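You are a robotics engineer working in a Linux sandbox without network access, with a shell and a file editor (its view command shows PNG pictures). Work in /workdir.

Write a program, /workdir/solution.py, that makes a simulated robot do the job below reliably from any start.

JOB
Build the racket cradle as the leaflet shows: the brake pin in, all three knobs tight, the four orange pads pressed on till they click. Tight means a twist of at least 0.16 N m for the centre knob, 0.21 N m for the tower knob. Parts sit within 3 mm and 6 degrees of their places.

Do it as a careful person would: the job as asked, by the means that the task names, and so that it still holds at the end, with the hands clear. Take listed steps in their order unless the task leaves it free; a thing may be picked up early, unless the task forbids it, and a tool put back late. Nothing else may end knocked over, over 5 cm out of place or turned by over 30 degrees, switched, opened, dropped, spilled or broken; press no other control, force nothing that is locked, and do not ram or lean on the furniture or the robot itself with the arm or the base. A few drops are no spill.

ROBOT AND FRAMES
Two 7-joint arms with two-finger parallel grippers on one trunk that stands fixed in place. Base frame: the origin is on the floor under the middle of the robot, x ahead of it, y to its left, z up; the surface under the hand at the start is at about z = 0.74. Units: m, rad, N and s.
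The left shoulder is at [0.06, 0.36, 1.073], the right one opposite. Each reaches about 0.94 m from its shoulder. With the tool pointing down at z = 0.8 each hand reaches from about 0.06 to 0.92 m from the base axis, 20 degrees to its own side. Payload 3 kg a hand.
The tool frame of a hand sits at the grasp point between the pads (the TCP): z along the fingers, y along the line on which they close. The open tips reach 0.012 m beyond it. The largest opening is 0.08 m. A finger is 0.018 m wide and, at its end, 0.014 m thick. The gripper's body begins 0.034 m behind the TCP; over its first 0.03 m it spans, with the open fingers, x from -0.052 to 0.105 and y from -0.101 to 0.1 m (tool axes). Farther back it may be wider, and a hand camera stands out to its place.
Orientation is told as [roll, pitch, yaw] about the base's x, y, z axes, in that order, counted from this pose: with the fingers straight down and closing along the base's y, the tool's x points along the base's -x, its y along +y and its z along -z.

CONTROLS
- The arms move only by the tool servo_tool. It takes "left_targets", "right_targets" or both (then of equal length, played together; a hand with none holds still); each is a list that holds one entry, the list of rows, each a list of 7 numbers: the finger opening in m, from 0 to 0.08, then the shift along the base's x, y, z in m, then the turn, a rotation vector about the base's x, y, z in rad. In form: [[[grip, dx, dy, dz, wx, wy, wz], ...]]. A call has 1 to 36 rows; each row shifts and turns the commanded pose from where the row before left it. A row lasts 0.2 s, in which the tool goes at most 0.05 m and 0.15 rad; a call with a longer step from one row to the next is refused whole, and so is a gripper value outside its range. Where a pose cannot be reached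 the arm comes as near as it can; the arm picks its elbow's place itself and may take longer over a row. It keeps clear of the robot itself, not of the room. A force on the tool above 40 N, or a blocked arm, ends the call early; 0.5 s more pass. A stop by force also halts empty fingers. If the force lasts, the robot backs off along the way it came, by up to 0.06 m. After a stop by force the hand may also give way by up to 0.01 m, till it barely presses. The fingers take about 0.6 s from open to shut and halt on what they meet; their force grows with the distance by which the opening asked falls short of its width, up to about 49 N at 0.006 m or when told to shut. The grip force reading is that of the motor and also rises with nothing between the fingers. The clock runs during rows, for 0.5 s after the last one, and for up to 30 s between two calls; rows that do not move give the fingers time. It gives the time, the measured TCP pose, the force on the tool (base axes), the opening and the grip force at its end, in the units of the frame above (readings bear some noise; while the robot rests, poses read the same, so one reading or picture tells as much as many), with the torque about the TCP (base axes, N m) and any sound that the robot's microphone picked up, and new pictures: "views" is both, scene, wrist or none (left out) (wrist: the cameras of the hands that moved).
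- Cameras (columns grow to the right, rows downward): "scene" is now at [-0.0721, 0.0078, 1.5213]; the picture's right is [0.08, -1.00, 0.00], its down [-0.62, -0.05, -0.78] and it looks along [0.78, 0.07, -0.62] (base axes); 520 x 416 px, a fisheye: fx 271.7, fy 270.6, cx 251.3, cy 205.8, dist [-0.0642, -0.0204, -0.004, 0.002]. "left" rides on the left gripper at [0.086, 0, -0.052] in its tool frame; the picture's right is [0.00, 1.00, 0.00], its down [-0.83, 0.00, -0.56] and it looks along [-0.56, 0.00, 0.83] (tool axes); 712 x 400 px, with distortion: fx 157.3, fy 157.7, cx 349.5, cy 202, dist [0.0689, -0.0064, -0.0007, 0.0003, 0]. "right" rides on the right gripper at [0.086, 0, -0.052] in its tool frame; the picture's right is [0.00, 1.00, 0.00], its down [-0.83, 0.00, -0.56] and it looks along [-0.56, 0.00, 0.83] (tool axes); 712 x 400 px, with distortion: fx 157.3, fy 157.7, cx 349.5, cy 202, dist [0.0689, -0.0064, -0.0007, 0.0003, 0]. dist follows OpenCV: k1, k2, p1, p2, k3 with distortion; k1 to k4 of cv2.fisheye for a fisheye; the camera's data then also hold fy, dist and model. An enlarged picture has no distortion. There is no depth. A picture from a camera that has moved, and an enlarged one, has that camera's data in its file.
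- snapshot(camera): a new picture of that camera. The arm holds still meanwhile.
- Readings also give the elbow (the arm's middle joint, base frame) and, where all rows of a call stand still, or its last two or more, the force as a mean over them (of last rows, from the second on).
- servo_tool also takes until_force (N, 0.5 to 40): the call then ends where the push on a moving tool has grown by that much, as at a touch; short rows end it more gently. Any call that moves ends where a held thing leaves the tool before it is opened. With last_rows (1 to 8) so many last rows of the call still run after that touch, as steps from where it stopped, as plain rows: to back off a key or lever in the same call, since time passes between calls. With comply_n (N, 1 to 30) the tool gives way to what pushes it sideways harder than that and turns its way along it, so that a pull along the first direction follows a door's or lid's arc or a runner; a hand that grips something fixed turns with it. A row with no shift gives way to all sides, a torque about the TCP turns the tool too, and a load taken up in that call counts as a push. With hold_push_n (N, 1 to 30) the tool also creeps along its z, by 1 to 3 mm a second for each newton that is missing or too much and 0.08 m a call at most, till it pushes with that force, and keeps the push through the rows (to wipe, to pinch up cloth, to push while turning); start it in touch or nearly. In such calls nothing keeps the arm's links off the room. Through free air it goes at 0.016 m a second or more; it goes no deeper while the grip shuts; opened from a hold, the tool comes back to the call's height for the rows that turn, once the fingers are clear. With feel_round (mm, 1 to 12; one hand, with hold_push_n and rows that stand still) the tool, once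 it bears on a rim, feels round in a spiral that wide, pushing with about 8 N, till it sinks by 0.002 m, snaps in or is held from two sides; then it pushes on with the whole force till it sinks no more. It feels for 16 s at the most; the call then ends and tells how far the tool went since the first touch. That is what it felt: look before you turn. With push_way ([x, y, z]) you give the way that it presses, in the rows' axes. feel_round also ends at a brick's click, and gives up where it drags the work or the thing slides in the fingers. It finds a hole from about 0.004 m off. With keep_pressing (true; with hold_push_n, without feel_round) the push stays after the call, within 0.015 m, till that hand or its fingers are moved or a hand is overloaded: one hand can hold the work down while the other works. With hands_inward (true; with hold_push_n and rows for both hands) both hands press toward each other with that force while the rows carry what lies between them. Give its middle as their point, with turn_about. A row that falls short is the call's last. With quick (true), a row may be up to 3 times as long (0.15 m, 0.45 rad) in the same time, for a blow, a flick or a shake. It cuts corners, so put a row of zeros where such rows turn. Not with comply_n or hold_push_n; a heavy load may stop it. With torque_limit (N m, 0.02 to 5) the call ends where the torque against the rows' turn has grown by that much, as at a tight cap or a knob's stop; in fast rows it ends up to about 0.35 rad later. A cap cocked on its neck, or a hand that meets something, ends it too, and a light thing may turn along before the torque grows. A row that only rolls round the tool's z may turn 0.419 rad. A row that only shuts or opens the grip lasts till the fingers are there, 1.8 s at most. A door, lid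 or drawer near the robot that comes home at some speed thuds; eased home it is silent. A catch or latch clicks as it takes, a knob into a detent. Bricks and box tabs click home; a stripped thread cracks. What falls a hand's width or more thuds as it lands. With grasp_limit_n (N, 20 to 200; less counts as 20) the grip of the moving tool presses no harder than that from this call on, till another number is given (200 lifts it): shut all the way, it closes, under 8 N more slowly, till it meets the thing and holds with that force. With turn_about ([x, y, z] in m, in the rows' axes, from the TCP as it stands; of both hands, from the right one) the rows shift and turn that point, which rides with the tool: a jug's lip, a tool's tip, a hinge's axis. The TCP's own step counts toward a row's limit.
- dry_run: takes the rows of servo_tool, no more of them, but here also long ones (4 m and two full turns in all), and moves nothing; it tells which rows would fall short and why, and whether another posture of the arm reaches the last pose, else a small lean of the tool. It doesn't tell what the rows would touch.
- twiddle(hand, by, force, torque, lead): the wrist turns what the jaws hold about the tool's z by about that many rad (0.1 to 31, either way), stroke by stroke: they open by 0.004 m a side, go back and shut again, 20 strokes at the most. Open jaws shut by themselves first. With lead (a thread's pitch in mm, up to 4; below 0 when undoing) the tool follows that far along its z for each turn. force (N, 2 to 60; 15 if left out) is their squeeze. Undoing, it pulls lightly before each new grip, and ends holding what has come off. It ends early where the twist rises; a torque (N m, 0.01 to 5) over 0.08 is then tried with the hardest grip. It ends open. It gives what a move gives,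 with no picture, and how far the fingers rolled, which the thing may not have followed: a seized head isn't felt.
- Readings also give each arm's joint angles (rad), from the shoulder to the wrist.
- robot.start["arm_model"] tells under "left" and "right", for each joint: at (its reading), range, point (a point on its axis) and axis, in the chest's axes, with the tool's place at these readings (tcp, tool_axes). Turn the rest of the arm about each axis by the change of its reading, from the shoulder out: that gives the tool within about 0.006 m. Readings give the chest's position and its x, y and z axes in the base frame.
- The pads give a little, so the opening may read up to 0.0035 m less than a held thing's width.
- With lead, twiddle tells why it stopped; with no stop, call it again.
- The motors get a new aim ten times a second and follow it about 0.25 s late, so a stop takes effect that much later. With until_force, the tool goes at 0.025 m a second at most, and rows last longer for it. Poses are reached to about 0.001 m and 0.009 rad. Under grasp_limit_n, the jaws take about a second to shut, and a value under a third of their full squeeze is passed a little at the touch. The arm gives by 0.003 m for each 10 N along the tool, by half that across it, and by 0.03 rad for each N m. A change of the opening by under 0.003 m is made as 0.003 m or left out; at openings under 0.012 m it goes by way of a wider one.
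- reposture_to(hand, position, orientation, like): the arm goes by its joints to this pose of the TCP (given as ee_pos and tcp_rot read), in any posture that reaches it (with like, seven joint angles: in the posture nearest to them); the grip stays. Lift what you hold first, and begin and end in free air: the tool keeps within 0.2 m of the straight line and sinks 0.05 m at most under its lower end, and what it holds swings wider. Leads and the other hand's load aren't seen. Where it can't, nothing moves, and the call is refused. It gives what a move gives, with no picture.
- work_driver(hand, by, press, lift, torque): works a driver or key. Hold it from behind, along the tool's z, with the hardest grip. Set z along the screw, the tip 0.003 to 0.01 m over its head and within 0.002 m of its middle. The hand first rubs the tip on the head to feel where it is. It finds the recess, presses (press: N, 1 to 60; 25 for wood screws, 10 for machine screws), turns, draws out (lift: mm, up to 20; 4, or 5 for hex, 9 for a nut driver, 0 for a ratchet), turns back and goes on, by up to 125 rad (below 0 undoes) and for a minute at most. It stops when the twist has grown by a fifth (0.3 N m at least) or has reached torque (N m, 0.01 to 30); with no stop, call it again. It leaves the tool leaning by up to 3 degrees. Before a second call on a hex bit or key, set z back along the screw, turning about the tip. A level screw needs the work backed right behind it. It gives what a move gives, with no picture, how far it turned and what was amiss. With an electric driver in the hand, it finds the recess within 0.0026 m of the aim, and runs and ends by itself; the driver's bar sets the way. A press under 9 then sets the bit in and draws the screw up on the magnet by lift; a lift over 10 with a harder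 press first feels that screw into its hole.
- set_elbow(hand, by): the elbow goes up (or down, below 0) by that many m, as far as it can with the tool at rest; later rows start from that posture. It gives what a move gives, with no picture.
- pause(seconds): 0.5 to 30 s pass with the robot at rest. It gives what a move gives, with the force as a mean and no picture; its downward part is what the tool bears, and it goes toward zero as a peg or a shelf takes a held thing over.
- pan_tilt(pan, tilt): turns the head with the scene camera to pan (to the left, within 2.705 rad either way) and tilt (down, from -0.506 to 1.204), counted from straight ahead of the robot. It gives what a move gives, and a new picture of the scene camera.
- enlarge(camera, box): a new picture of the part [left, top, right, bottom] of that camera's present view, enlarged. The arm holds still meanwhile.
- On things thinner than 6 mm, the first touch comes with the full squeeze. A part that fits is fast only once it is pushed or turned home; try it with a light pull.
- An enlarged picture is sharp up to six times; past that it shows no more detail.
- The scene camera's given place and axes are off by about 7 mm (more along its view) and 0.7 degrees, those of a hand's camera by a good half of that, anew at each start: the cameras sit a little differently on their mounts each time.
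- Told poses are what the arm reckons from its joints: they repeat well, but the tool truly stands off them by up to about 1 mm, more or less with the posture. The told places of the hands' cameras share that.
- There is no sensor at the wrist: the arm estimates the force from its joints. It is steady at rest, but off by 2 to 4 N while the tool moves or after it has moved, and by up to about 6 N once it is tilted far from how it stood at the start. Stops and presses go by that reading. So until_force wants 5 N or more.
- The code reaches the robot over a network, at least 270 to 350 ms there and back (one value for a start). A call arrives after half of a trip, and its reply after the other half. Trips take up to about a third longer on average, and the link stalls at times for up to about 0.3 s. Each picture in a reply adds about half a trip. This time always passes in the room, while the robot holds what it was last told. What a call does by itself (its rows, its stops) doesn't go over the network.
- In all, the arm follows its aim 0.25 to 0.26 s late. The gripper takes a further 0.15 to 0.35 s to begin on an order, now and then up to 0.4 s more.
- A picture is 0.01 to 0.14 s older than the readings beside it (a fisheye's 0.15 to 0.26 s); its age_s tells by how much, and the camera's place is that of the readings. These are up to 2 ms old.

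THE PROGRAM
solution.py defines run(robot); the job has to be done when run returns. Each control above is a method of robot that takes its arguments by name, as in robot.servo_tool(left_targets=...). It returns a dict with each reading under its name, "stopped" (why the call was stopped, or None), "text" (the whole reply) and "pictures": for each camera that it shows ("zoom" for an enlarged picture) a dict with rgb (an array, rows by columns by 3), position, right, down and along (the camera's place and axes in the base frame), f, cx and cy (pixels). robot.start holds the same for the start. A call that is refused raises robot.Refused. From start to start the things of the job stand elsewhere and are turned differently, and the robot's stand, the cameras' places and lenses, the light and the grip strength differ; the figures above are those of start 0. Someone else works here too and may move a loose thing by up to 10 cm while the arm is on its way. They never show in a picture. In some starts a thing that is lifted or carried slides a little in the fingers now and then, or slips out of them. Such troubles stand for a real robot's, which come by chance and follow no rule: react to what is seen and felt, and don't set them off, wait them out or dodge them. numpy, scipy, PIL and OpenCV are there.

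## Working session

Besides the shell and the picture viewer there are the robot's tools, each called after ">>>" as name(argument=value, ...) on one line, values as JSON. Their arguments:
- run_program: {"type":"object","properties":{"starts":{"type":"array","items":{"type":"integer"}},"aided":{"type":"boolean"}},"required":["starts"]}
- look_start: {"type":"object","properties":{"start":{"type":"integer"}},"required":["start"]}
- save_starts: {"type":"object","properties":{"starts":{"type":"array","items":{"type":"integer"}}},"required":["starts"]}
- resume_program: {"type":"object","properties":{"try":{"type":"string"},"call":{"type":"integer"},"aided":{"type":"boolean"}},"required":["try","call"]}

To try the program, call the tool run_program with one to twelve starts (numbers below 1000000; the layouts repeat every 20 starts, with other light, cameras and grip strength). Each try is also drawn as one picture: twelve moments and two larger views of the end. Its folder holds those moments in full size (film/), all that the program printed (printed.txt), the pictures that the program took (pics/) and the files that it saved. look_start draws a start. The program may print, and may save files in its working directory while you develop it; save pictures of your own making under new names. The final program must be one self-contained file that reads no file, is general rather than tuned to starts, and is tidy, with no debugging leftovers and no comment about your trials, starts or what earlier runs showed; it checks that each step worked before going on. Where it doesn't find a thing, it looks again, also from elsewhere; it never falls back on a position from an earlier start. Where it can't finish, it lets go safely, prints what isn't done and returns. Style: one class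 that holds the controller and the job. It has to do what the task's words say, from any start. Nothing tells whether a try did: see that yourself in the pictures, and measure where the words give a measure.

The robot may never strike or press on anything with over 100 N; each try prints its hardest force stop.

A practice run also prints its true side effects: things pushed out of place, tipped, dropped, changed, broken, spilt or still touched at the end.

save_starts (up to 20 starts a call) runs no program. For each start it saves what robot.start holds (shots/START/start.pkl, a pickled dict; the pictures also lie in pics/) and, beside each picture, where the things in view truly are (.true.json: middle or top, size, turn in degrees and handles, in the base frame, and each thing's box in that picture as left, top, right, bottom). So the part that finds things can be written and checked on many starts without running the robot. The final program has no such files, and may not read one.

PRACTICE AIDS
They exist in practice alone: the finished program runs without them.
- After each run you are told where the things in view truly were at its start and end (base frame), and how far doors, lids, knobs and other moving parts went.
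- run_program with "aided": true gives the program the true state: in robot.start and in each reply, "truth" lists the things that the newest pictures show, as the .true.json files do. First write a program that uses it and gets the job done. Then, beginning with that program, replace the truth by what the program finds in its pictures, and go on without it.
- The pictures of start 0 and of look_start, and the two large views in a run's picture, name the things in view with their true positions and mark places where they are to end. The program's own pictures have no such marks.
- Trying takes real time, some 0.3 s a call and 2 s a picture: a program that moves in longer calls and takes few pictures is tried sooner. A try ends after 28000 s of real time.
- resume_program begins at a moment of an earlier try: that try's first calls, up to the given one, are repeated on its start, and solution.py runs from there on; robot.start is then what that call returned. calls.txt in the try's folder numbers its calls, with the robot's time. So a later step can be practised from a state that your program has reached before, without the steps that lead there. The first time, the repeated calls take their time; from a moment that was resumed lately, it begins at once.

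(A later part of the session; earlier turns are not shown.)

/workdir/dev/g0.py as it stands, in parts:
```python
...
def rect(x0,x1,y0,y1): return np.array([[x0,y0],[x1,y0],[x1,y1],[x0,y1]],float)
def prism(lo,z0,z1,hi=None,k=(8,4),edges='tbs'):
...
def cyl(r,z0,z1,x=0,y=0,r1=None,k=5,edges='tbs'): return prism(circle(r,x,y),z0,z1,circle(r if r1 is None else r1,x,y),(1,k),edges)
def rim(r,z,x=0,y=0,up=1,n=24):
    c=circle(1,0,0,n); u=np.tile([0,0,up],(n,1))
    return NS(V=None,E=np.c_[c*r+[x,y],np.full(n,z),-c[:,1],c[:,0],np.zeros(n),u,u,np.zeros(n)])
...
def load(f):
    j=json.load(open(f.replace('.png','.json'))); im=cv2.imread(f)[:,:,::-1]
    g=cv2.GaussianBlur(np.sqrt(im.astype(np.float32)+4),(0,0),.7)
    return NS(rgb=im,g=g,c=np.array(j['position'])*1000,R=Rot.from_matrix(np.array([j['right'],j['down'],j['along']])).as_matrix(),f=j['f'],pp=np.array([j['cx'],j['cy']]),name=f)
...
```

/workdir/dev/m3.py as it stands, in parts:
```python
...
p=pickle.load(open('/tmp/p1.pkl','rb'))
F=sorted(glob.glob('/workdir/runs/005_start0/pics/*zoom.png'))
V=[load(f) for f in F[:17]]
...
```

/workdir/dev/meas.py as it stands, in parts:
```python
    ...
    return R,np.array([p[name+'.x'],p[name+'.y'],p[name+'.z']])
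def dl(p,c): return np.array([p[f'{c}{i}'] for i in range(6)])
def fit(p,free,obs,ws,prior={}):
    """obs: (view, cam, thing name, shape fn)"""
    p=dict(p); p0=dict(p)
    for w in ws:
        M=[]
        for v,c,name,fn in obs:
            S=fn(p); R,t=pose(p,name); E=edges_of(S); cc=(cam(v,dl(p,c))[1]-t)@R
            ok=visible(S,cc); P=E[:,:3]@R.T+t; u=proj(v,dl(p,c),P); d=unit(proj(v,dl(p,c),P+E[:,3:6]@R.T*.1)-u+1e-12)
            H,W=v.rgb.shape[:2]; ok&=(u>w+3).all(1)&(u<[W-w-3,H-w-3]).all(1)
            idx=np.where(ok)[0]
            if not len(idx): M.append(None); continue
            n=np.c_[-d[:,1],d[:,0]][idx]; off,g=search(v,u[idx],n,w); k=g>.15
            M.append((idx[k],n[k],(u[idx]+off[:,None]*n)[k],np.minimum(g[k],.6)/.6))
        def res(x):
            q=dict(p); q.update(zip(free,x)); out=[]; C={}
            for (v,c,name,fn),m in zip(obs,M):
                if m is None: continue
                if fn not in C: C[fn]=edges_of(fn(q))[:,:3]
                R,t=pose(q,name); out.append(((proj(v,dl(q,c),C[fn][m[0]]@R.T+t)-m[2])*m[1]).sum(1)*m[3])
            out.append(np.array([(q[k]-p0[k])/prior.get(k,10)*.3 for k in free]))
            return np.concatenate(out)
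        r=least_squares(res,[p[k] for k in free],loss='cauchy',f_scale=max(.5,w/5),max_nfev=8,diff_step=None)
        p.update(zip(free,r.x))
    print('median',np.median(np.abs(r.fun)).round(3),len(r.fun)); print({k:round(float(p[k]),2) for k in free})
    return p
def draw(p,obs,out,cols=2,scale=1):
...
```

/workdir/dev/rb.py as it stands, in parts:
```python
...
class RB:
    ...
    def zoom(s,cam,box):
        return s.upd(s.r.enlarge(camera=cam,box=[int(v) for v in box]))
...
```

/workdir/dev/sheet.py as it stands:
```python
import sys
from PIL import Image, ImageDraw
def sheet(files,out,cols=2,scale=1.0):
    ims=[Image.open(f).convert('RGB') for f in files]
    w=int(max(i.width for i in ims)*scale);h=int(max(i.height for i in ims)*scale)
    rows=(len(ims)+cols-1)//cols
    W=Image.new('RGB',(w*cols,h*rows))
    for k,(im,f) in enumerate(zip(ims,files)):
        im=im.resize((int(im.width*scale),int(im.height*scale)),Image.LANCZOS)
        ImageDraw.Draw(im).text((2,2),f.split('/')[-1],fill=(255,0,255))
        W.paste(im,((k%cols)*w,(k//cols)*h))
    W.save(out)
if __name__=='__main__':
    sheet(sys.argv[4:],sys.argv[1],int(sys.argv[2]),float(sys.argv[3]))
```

View /tmp/b.png

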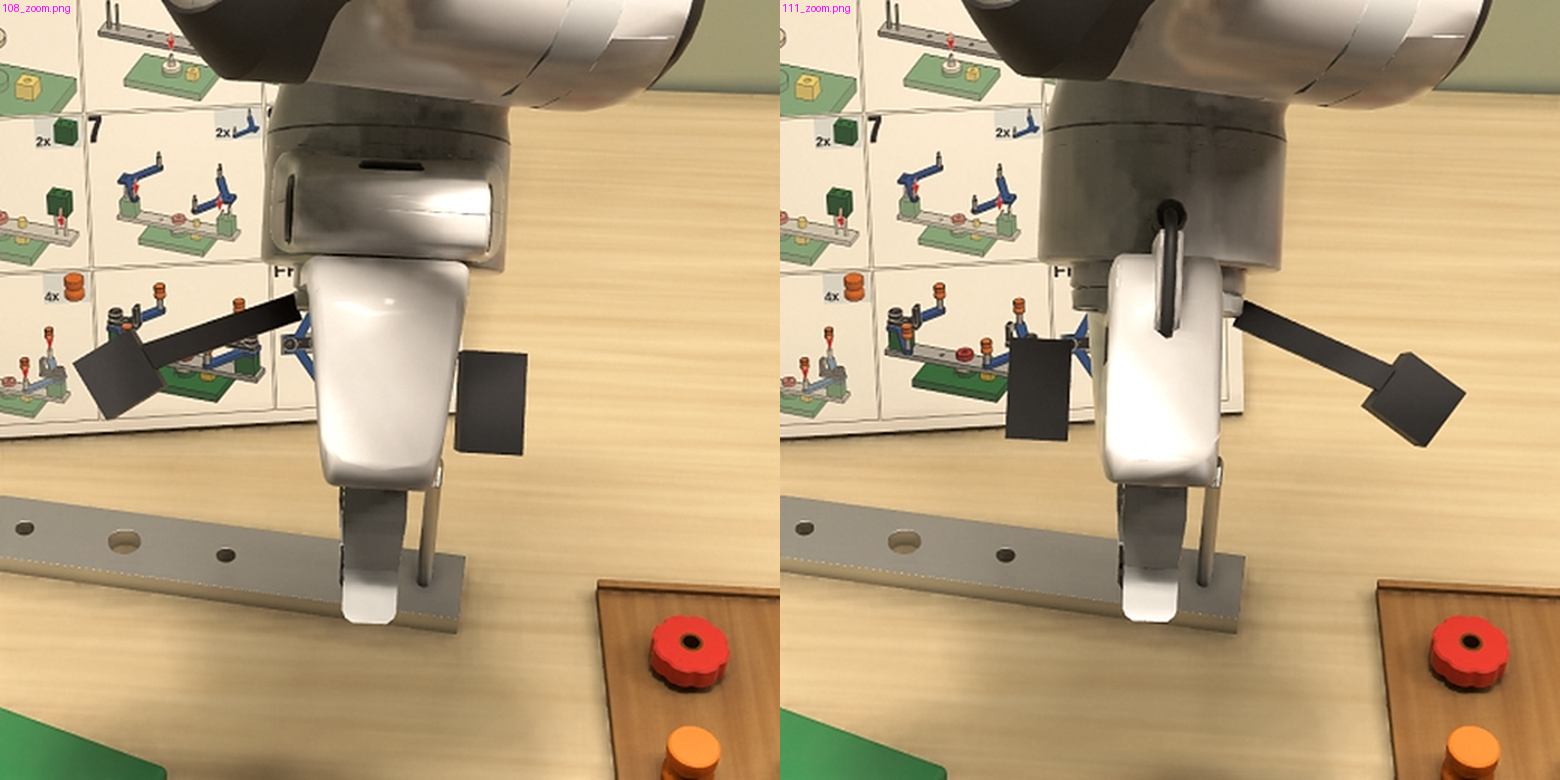

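View /tmp/a.png

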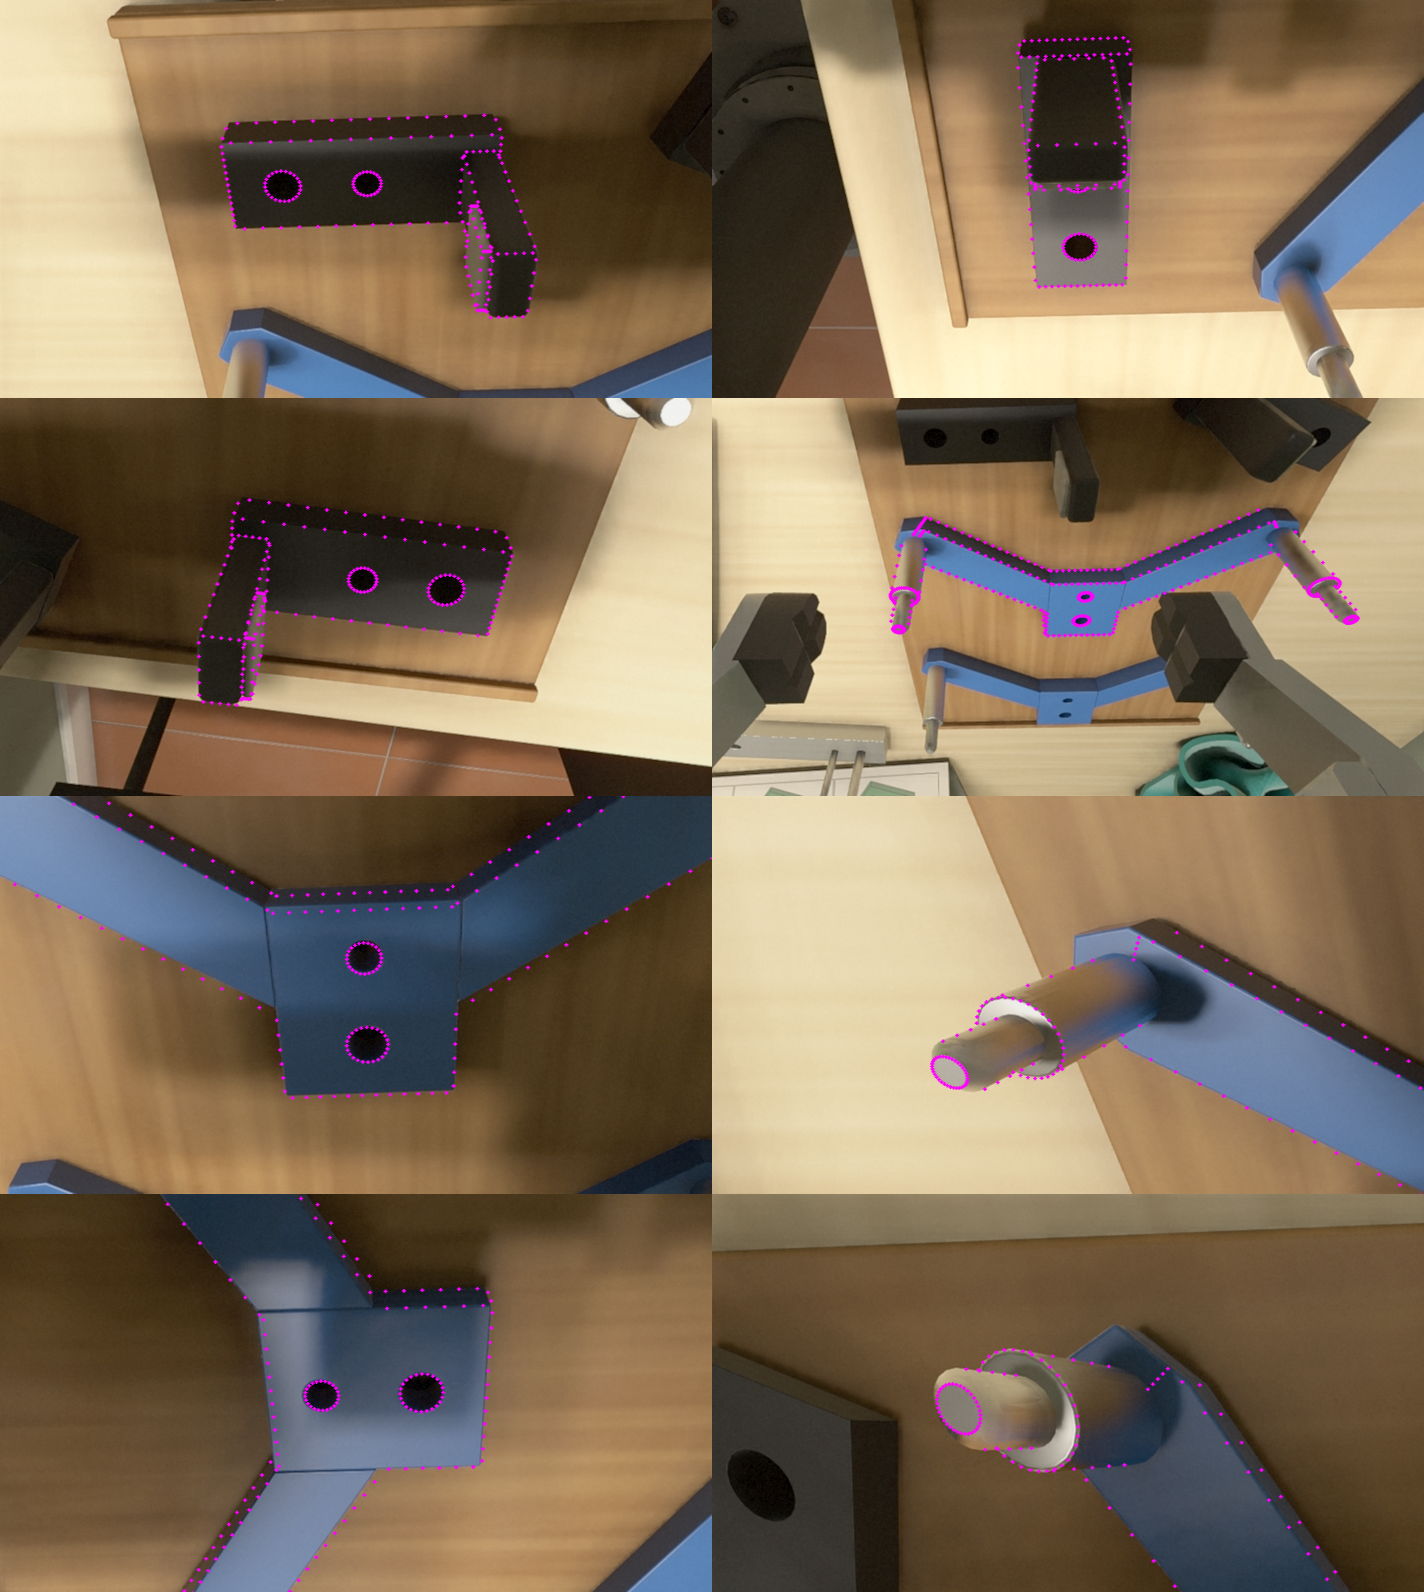

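```bash
cd /workdir/dev; python3 - <<'EOF'
s=open('meas.py').read()
s=s.replace("def dl(p,c): return np.array([p[f'{c}{i}'] for i in range(6)])","def dl(p,c):\n    if isinstance(c,tuple): return dl(p,c[0])+np.array([p.get(f'v{c[1]}_{i}',0) for i in range(3)]+[0,0,0])\n    return np.array([p[f'{c}{i}'] for i in range(6)])\ndef nuis(p,obs):\n    K=sorted({f'v{o[1][1]}_{i}' for o in obs for i in range(3)})\n    for k in K: p.setdefault(k,0)\n    return K")
s=s.replace("(q[k]-p0[k])/prior.get(k,10)*.3","(q[k]*1.0 if k[0]=='v' else (q[k]-p0[k])*.03)").replace("for k in free})\n    return p","for k in free if k[0]!='v'})\n    return p")
open('meas.py','w').write(s)
EOF
cat > m4.py <<'EOF'
from meas import *
import pickle,glob
p={f'r{i}':0 for i in range(6)}
F=sorted(glob.glob('/workdir/runs/005_start0/pics/*zoom.png'))
V=[load(f) for f in F[17:41]]
def block(p): return [prism(rect(-p['kL'],p['kL'],-p['kW'],p['kW']),0,p['kH'],k=(10,10)),rim(p['kr1'],p['kH'],p['kx']),rim(p['kr2'],p['kH'],-p['kx'])]
def lobed(r,d,n=10):
    a=np.arange(40)*2*np.pi/40; return np.c_[np.cos(a),np.sin(a)]*r
def cknob(p): return [cyl(p['cR'],0,p['cH']),rim(p['cr'],p['cH']),rim(p['cr2'],p['cH'])]
def tknob(p): return [cyl(p['tR'],0,p['tH']),rim(p['tr'],p['tH']),rim(p['tr2'],p['tH'])]
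def ring(p): return [cyl(p['gR'],0,p['gH']),rim(p['gr'],p['gH'])]
def pad(p): return [cyl(p['pR'],0,p['pa'],edges='bts'),cyl(p['pR'],p['pa'],p['pm'],r1=p['pw'],edges='s',k=3),cyl(p['pw'],p['pm'],p['pb'],r1=p['pR'],edges='s',k=3),cyl(p['pR'],p['pb'],p['pc'],edges='bts'),cyl(p['pR'],p['pc'],p['pH'],r1=p['pR2'],edges='t'),rim(p['ph'],0,up=-1)]
def pin(p): return [cyl(p['nR'],0,p['nH']),cyl(p['nr'],-p['nL']+3,0,edges='s',k=10),cyl(p['nr2'],-p['nL'],-p['nL']+3,r1=p['nr'],edges='bs',k=2)]
def put(n,x,y,z,yaw=0,rx=0,ry=0): p.update({n+'.x':x,n+'.y':y,n+'.z':z,n+'.yaw':yaw,n+'.rx':rx,n+'.ry':ry})
put('blk',468,-322,748,57);put('ck',602,-190,748);put('tk',455,-205,748);put('rg',530,-251,748)
p.update(kL=23,kW=16,kH=50,kx=11,kr1=4.7,kr2=4.7,cR=18.5,cH=18,cr=4.3,cr2=6.2,tR=15.5,tH=18,tr=4.3,tr2=6.2,gR=22,gH=9,gr=8.6,pR=12,pa=7,pm=13,pw=8.5,pb=19,pc=26,pH=27,pR2=11,ph=3.6,nR=9,nH=18,nr=4,nL=39,nr2=2.5)
obs=[(V[i],('r',i),'blk',block) for i in range(4)]+[(V[i],('r',i),'ck',cknob) for i in range(4,7)]+[(V[i],('r',i),'rg',ring) for i in range(7,10)]+[(V[i],('r',i),'tk',tknob) for i in range(10,13)]
C=[f'r{i}' for i in range(6)]
XY=[n+k for n in ('blk','ck','rg','tk') for k in ('.x','.y')]+['blk.yaw']
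p=fit(p,C+XY,obs,[20,16,12,8,6])
p=fit(p,C+XY+nuis(p,obs)+'kL kW kx kr1 kr2 cR cr cr2 tR tr tr2 gR gH gr cH tH'.split(),obs,[6,4,3,3])
print('nuis',np.std([p[k] for k in p if k[0]=='v']))
pickle.dump(p,open('/tmp/p4.pkl','wb'))
d=dl(p,'r')
put('pd',480,-133,752,-9,-90); put('pn',361,-258,757,-17,91)
o2=[(V[i],('r',i),'pd',pad) for i in range(16,19)]; o3=[(V[i],('r',i),'pn',pin) for i in range(13,16)]
p=fit(p,['pd.x','pd.y','pd.yaw','pn.x','pn.y','pn.yaw'],o2+o3,[16,12,8,6])
p=fit(p,['pd.x','pd.y','pd.yaw','pn.x','pn.y','pn.yaw','pn.rx']+nuis(p,o2+o3)+'pR pa pm pw pb pc pH ph nR nH nr nL nr2'.split(),o2+o3,[8,6,4,3])
draw(p,[obs[1],obs[4],obs[7],obs[10],o2[0],o2[1],o3[0],o3[1]],'/tmp/a.png')
EOF
python3 m4.py; cat > m5.py <<'EOF'
from m3 import *
def arm(p):
    S=[prism(rect(p['h0'],p['h1'],-p['hW'],p['hW']),0,p['at'],k=(12,2)),rim(p['ar1'],p['at'],0),rim(p['ar2'],p['at'],-22)]
    for s in (-1,1):
        e=np.array([p['qx'],s*p['qy']]); O=np.array([(p['h0'],p['hW']-.3),(p['x0'],p['hW']-.3)]+[(p[f'x{i}'],p[f'y{i}']) for i in range(1,5)])*[1,s]
        S+=[prism(O[::s],0,p['at']-.1,k=(12,1),edges='tb'),cyl(p['qr'],p['at'],p['qz'],*e,edges='ts'),cyl(p['qr2'],p['qz'],p['qz2']-1.5,*e,edges='s'),cyl(p['qr2'],p['qz2']-1.5,p['qz2'],*e,r1=p['qr3'],edges='t')]
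    return S
p.update({'arm.x':488.1,'arm.y':419.1,'arm.yaw':1.7,'h0':-34.5,'h1':13.5,'hW':20,'qx':-67,'qy':89,'x0':-11,'x1':-58,'y1':93,'x2':-67,'y2':99,'x3':-76,'y3':93,'x4':-76,'y4':85,'sup.x':362.2,'sup.y':343,'sup.yaw':-88.2,'s0':-55.5,'s1':13.5,'u0':-55,'u1':-46.5,'u2':-44.5})
o2=[(V[i],('l',i),'arm',arm) for i in list(range(1,8,2))+list(range(8,17))]
p=fit(p,nuis(p,o2)+'arm.x arm.y arm.yaw qx qy h0 h1 hW at ar1 ar2 qr qz qr2 qr3 x0 x1 y1 x2 y2 x3 y3 x4 y4'.split(),o2,[10,8,6,4,3])
obs=[(V[i],('l',i),'sup',sup) for i in range(0,8,2)]
p=fit(p,nuis(p,obs)+['sup.x','sup.y','sup.yaw','s0','s1','sW','st','sr1','sr2','u0','u1','uW','uz','u2','pW','pz0','pz1'],obs,[6,4,3])
draw(p,[o2[5],o2[9]],'/tmp/b.png')
EOF
python3 m5.py
```

```text
median 0.942 1290
{'r0': -2.87, 'r1': 4.33, 'r2': 4.93, 'r3': 0.09, 'r4': -1.11, 'r5': -5.68, 'blk.x': 467.67, 'blk.y': -322.01, 'ck.x': 601.51, 'ck.y': -189.58, 'rg.x': 529.65, 'rg.y': -251.01, 'tk.x': 454.59, 'tk.y': -204.94, 'blk.yaw': 55.89}
median 0.181 1431
{'r0': -0.91, 'r1': 4.45, 'r2': 6.08, 'r3': -0.65, 'r4': 12.81, 'r5': -27.5, 'blk.x': 467.62, 'blk.y': -321.98, 'ck.x': 601.41, 'ck.y': -189.57, 'rg.x': 529.56, 'rg.y': -250.94, 'tk.x': 454.5, 'tk.y': -204.89, 'blk.yaw': 54.45, 'kL': 22.84, 'kW': 15.78, 'kx': 11.0, 'kr1': 4.69, 'kr2': 4.7, 'cR': 17.82, 'cr': 4.05, 'cr2': 5.68, 'tR': 14.81, 'tr': 4.07, 'tr2': 5.7, 'gR': 23.03, 'gH': 9.0, 'gr': 8.55, 'cH': 18.34, 'tH': 18.46}
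nuis 0.16001643418146935
median 0.979 483
{'pd.x': 479.28, 'pd.y': -132.99, 'pd.yaw': -10.94, 'pn.x': 360.11, 'pn.y': -257.99, 'pn.yaw': -19.32}
median 0.21 546
{'pd.x': 479.05, 'pd.y': -132.97, 'pd.yaw': -11.28, 'pn.x': 360.0, 'pn.y': -258.0, 'pn.yaw': -19.15, 'pn.rx': 91.14, 'pR': 11.95, 'pa': 8.0, 'pm': 12.98, 'pw': 8.53, 'pb': 17.86, 'pc': 25.96, 'pH': 26.9, 'ph': 3.94, 'nR': 9.03, 'nH': 17.54, 'nr': 3.97, 'nL': 39.07, 'nr2': 2.45}
median 0.281 2482
{'arm.x': 488.18, 'arm.y': 419.15, 'arm.yaw': 1.68, 'qx': -66.39, 'qy': 88.47, 'h0': -33.95, 'h1': 14.04, 'hW': 20.12, 'at': 9.53, 'ar1': 4.66, 'ar2': 3.7, 'qr': 5.94, 'qz': 40.7, 'qr2': 3.52, 'qr3': 2.11, 'x0': -9.89, 'x1': -55.37, 'y1': 92.48, 'x2': -64.18, 'y2': 99.36, 'x3': -75.24, 'y3': 94.44, 'x4': -76.23, 'y4': 84.5}
median 0.225 774
{'sup.x': 362.22, 'sup.y': 343.1, 'sup.yaw': -88.2, 's0': -55.06, 's1': 13.96, 'sW': 13.0, 'st': 11.88, 'sr1': 4.58, 'sr2': 3.6, 'u0': -54.49, 'u1': -46.02, 'uW': 8.61, 'uz': 53.88, 'u2': -44.16, 'pW': 7.92, 'pz0': 35.35, 'pz1': 51.62}
```

View /tmp/a.png

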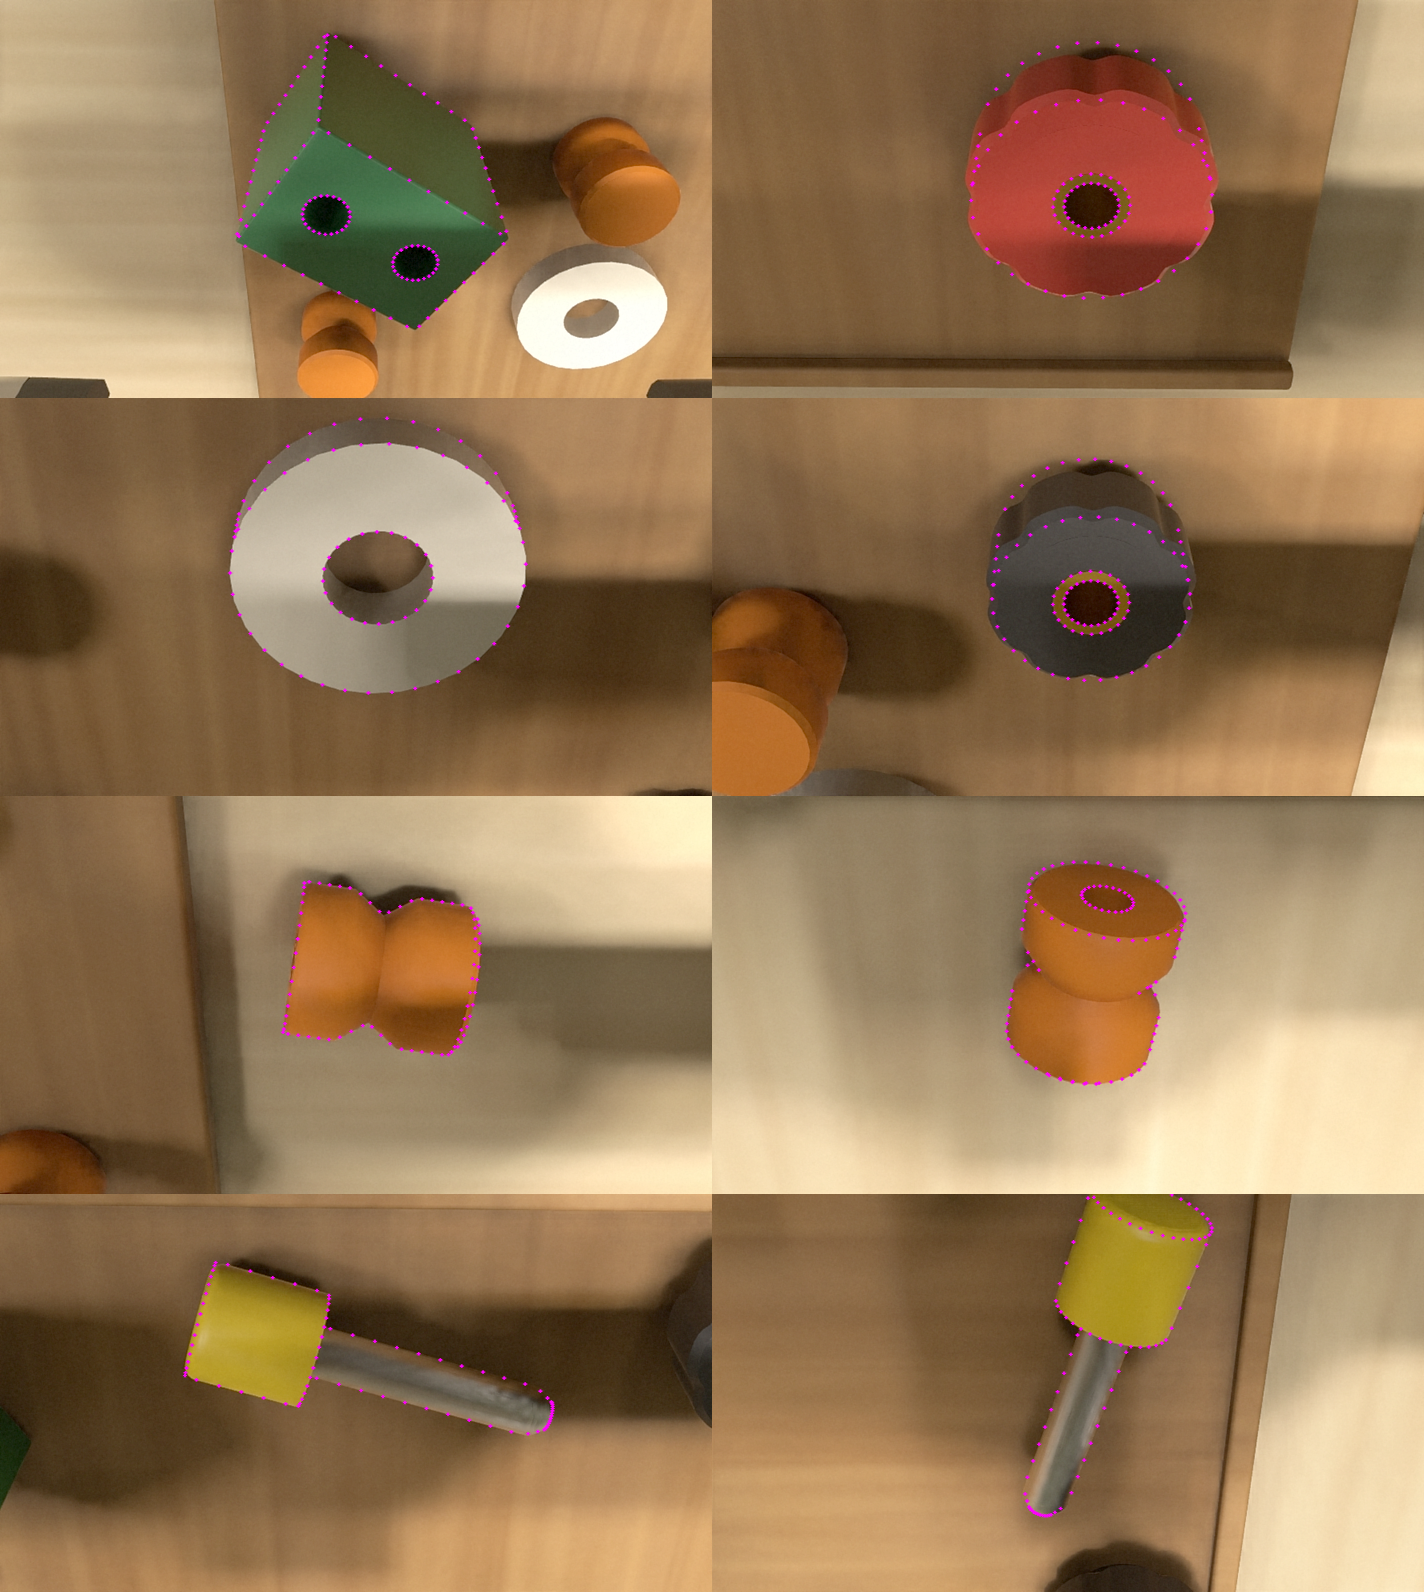

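View /tmp/b.png

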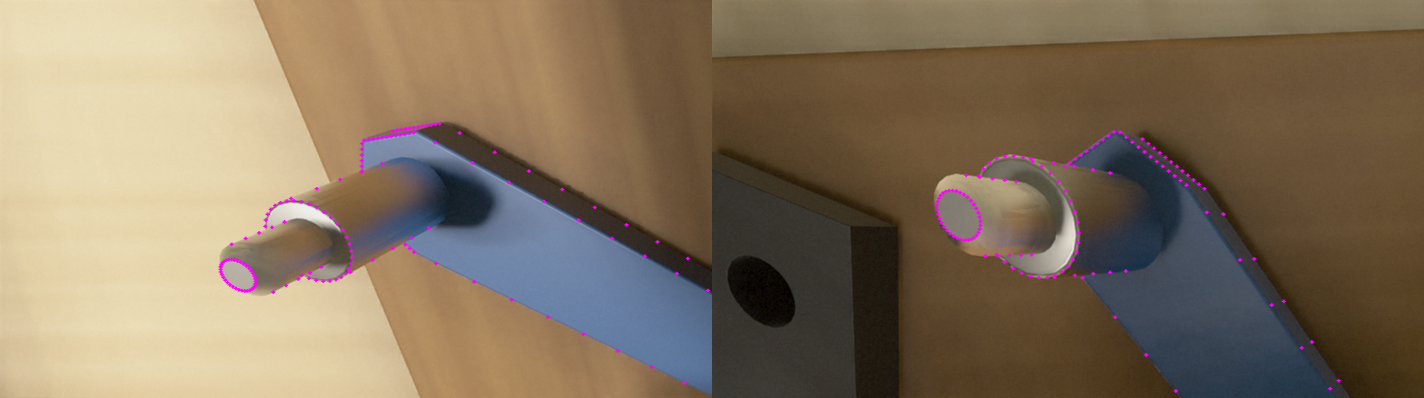

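```bash
cd /workdir
cd dev; cat > m6.py <<'EOF'
from m1 import *
p=pickle.load(open('/tmp/p1.pkl','rb'))
def mk(w):
    def fing(p):
        S=[]
        for s in (-1,1):
            O=np.array([(-p['fx'],w/2),(p['fx'],w/2),(p['fx'],w/2+p['fy']),(-p['fx'],w/2+p['fy'])])*[1,s]
            S.append(prism(O[::s],p['fz0'],p['fz1'],k=(8,8)))
            O=np.array([(-p['fx'],w/2+p['fy']+.5),(p['fx'],w/2+p['fy']+.5),(p['fx'],w/2+p['fy2']),(-p['fx'],w/2+p['fy2'])])*[1,s]
            S.append(prism(O[::s],p['fz0'],p['fz1'],k=(4,8)))
        return S
    return fing
def toolview(f):
    v=load(f); v.R=Rot.from_matrix(np.array([[0,1,0],[-.826,0,-.5635],[-.5635,0,.826]])).as_matrix(); v.c=np.array([86,0,-52.]); return v
p.update({'f.x':0,'f.y':0,'f.z':0,'f.yaw':0,'fx':9,'fy':9,'fy2':14,'fz0':-9,'fz1':9})
obs=[(toolview(D%i),'l','f',mk(w)) for i,w in ((47,80),(50,40),(54,0))]
p=fit(p,['f.x','f.y','f.z','f.yaw'],obs,[16,12,8,6])
p=fit(p,['f.x','f.y','f.z','f.yaw','fx','fy','fy2','fz1'],obs,[8,6,4,3])
draw(p,obs,'/tmp/a.png',2,1.3)
import json
s=pickle.load(open('/workdir/shots/0/start.pkl','rb'))
for k in range(0,20,4):
    s=pickle.load(open(f'/workdir/shots/{k}/start.pkl','rb'))
    for h in ('left','right'):
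        c=s['pictures'][h]; R=Rot.from_euler('xyz',s[h+'_tcp_rot']).as_matrix()@np.diag([-1,1,-1])
        print(k,h,((c['position']-s[h+'_ee_pos'])@R).round(4),(c['along']@R).round(3),c['f'],c['fy'],c['cx'],c['cy'],c['dist'],c['rgb'].shape)
    c=s['pictures']['scene']; print(c['position'],c['f'],c['cx'],c['cy'],c['dist'],c['rgb'].shape)
# tray, holder, leaflet
q=pickle.load(open('/tmp/p4.pkl','rb')); q.update(r0=-2.87,r1=4.33,r2=4.93,r3=0,r4=-1,r5=-5.7)
EOF
python3 m6.py; cd ../runs/005_start0/pics; python3 /workdir/dev/sheet.py /tmp/b.png 2 1.3 104_zoom.png 095_zoom.png 098_zoom.png ../../004_start0/pics/026_zoom.png
```

```text
median 0.98 359
{'f.x': 0.37, 'f.y': 0.07, 'f.z': -0.62, 'f.yaw': 0.08}
median 0.485 302
{'f.x': 0.58, 'f.y': 0.07, 'f.z': -0.7, 'f.yaw': 0.1, 'fx': 8.58, 'fy': 8.98, 'fy2': 14.26, 'fz1': 9.21}
0 left [ 0.0857 -0.0007 -0.0517] [-0.564 -0.001  0.826] 157.3 157.7 349.5 202.0 [ 0.0689 -0.0064 -0.0007  0.0003  0.    ] (400, 712, 3)
0 right [ 0.0863  0.0001 -0.0523] [-0.563 -0.002  0.827] 157.3 157.7 349.5 202.0 [ 0.0689 -0.0064 -0.0007  0.0003  0.    ] (400, 712, 3)
[-0.0721  0.0078  1.5213] 271.7 251.3 205.8 [-0.0642 -0.0204 -0.004   0.002 ] (416, 520, 3)
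4 left [ 0.0874 -0.0002 -0.0513] [-0.562  0.     0.827] 157.3 157.7 349.5 202.0 [ 0.0689 -0.0064 -0.0007  0.0003  0.    ] (400, 712, 3)
4 right [ 0.0864  0.     -0.0521] [-0.562  0.001  0.827] 157.3 157.7 349.5 202.0 [ 0.0689 -0.0064 -0.0007  0.0003  0.    ] (400, 712, 3)
[-0.0848  0.0131  1.5013] 271.7 251.3 205.8 [-0.0642 -0.0204 -0.004   0.002 ] (416, 520, 3)
8 left [ 0.0875  0.0008 -0.0515] [-0.562  0.     0.827] 157.3 157.7 349.5 202.0 [ 0.0689 -0.0064 -0.0007  0.0003  0.    ] (400, 712, 3)
8 right [ 0.0863  0.0001 -0.0523] [-0.561 -0.     0.828] 157.3 157.7 349.5 202.0 [ 0.0689 -0.0064 -0.0007  0.0003  0.    ] (400, 712, 3)
[-0.0902  0.0187  1.4963] 271.7 251.3 205.8 [-0.0642 -0.0204 -0.004   0.002 ] (416, 520, 3)
12 left [ 0.0875 -0.0001 -0.0515] [-0.563 -0.001  0.827] 157.3 157.7 349.5 202.0 [ 0.0689 -0.0064 -0.0007  0.0003  0.    ] (400, 712, 3)
12 right [ 0.0853 -0.0002 -0.051 ] [-0.562 -0.001  0.827] 157.3 157.7 349.5 202.0 [ 0.0689 -0.0064 -0.0007  0.0003  0.    ] (400, 712, 3)
[-0.0925  0.0375  1.5018] 271.7 251.3 205.8 [-0.0642 -0.0204 -0.004   0.002 ] (416, 520, 3)
16 left [ 0.0871  0.0004 -0.0519] [-0.562 -0.002  0.827] 157.3 157.7 349.5 202.0 [ 0.0689 -0.0064 -0.0007  0.0003  0.    ] (400, 712, 3)
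16 right [ 0.0865 -0.0001 -0.0523] [-0.563 -0.002  0.826] 157.3 157.7 349.5 202.0 [ 0.0689 -0.0064 -0.0007  0.0003  0.    ] (400, 712, 3)
[-0.0804  0.0398  1.5219] 271.7 251.3 205.8 [-0.0642 -0.0204 -0.004   0.002 ] (416, 520, 3)
```

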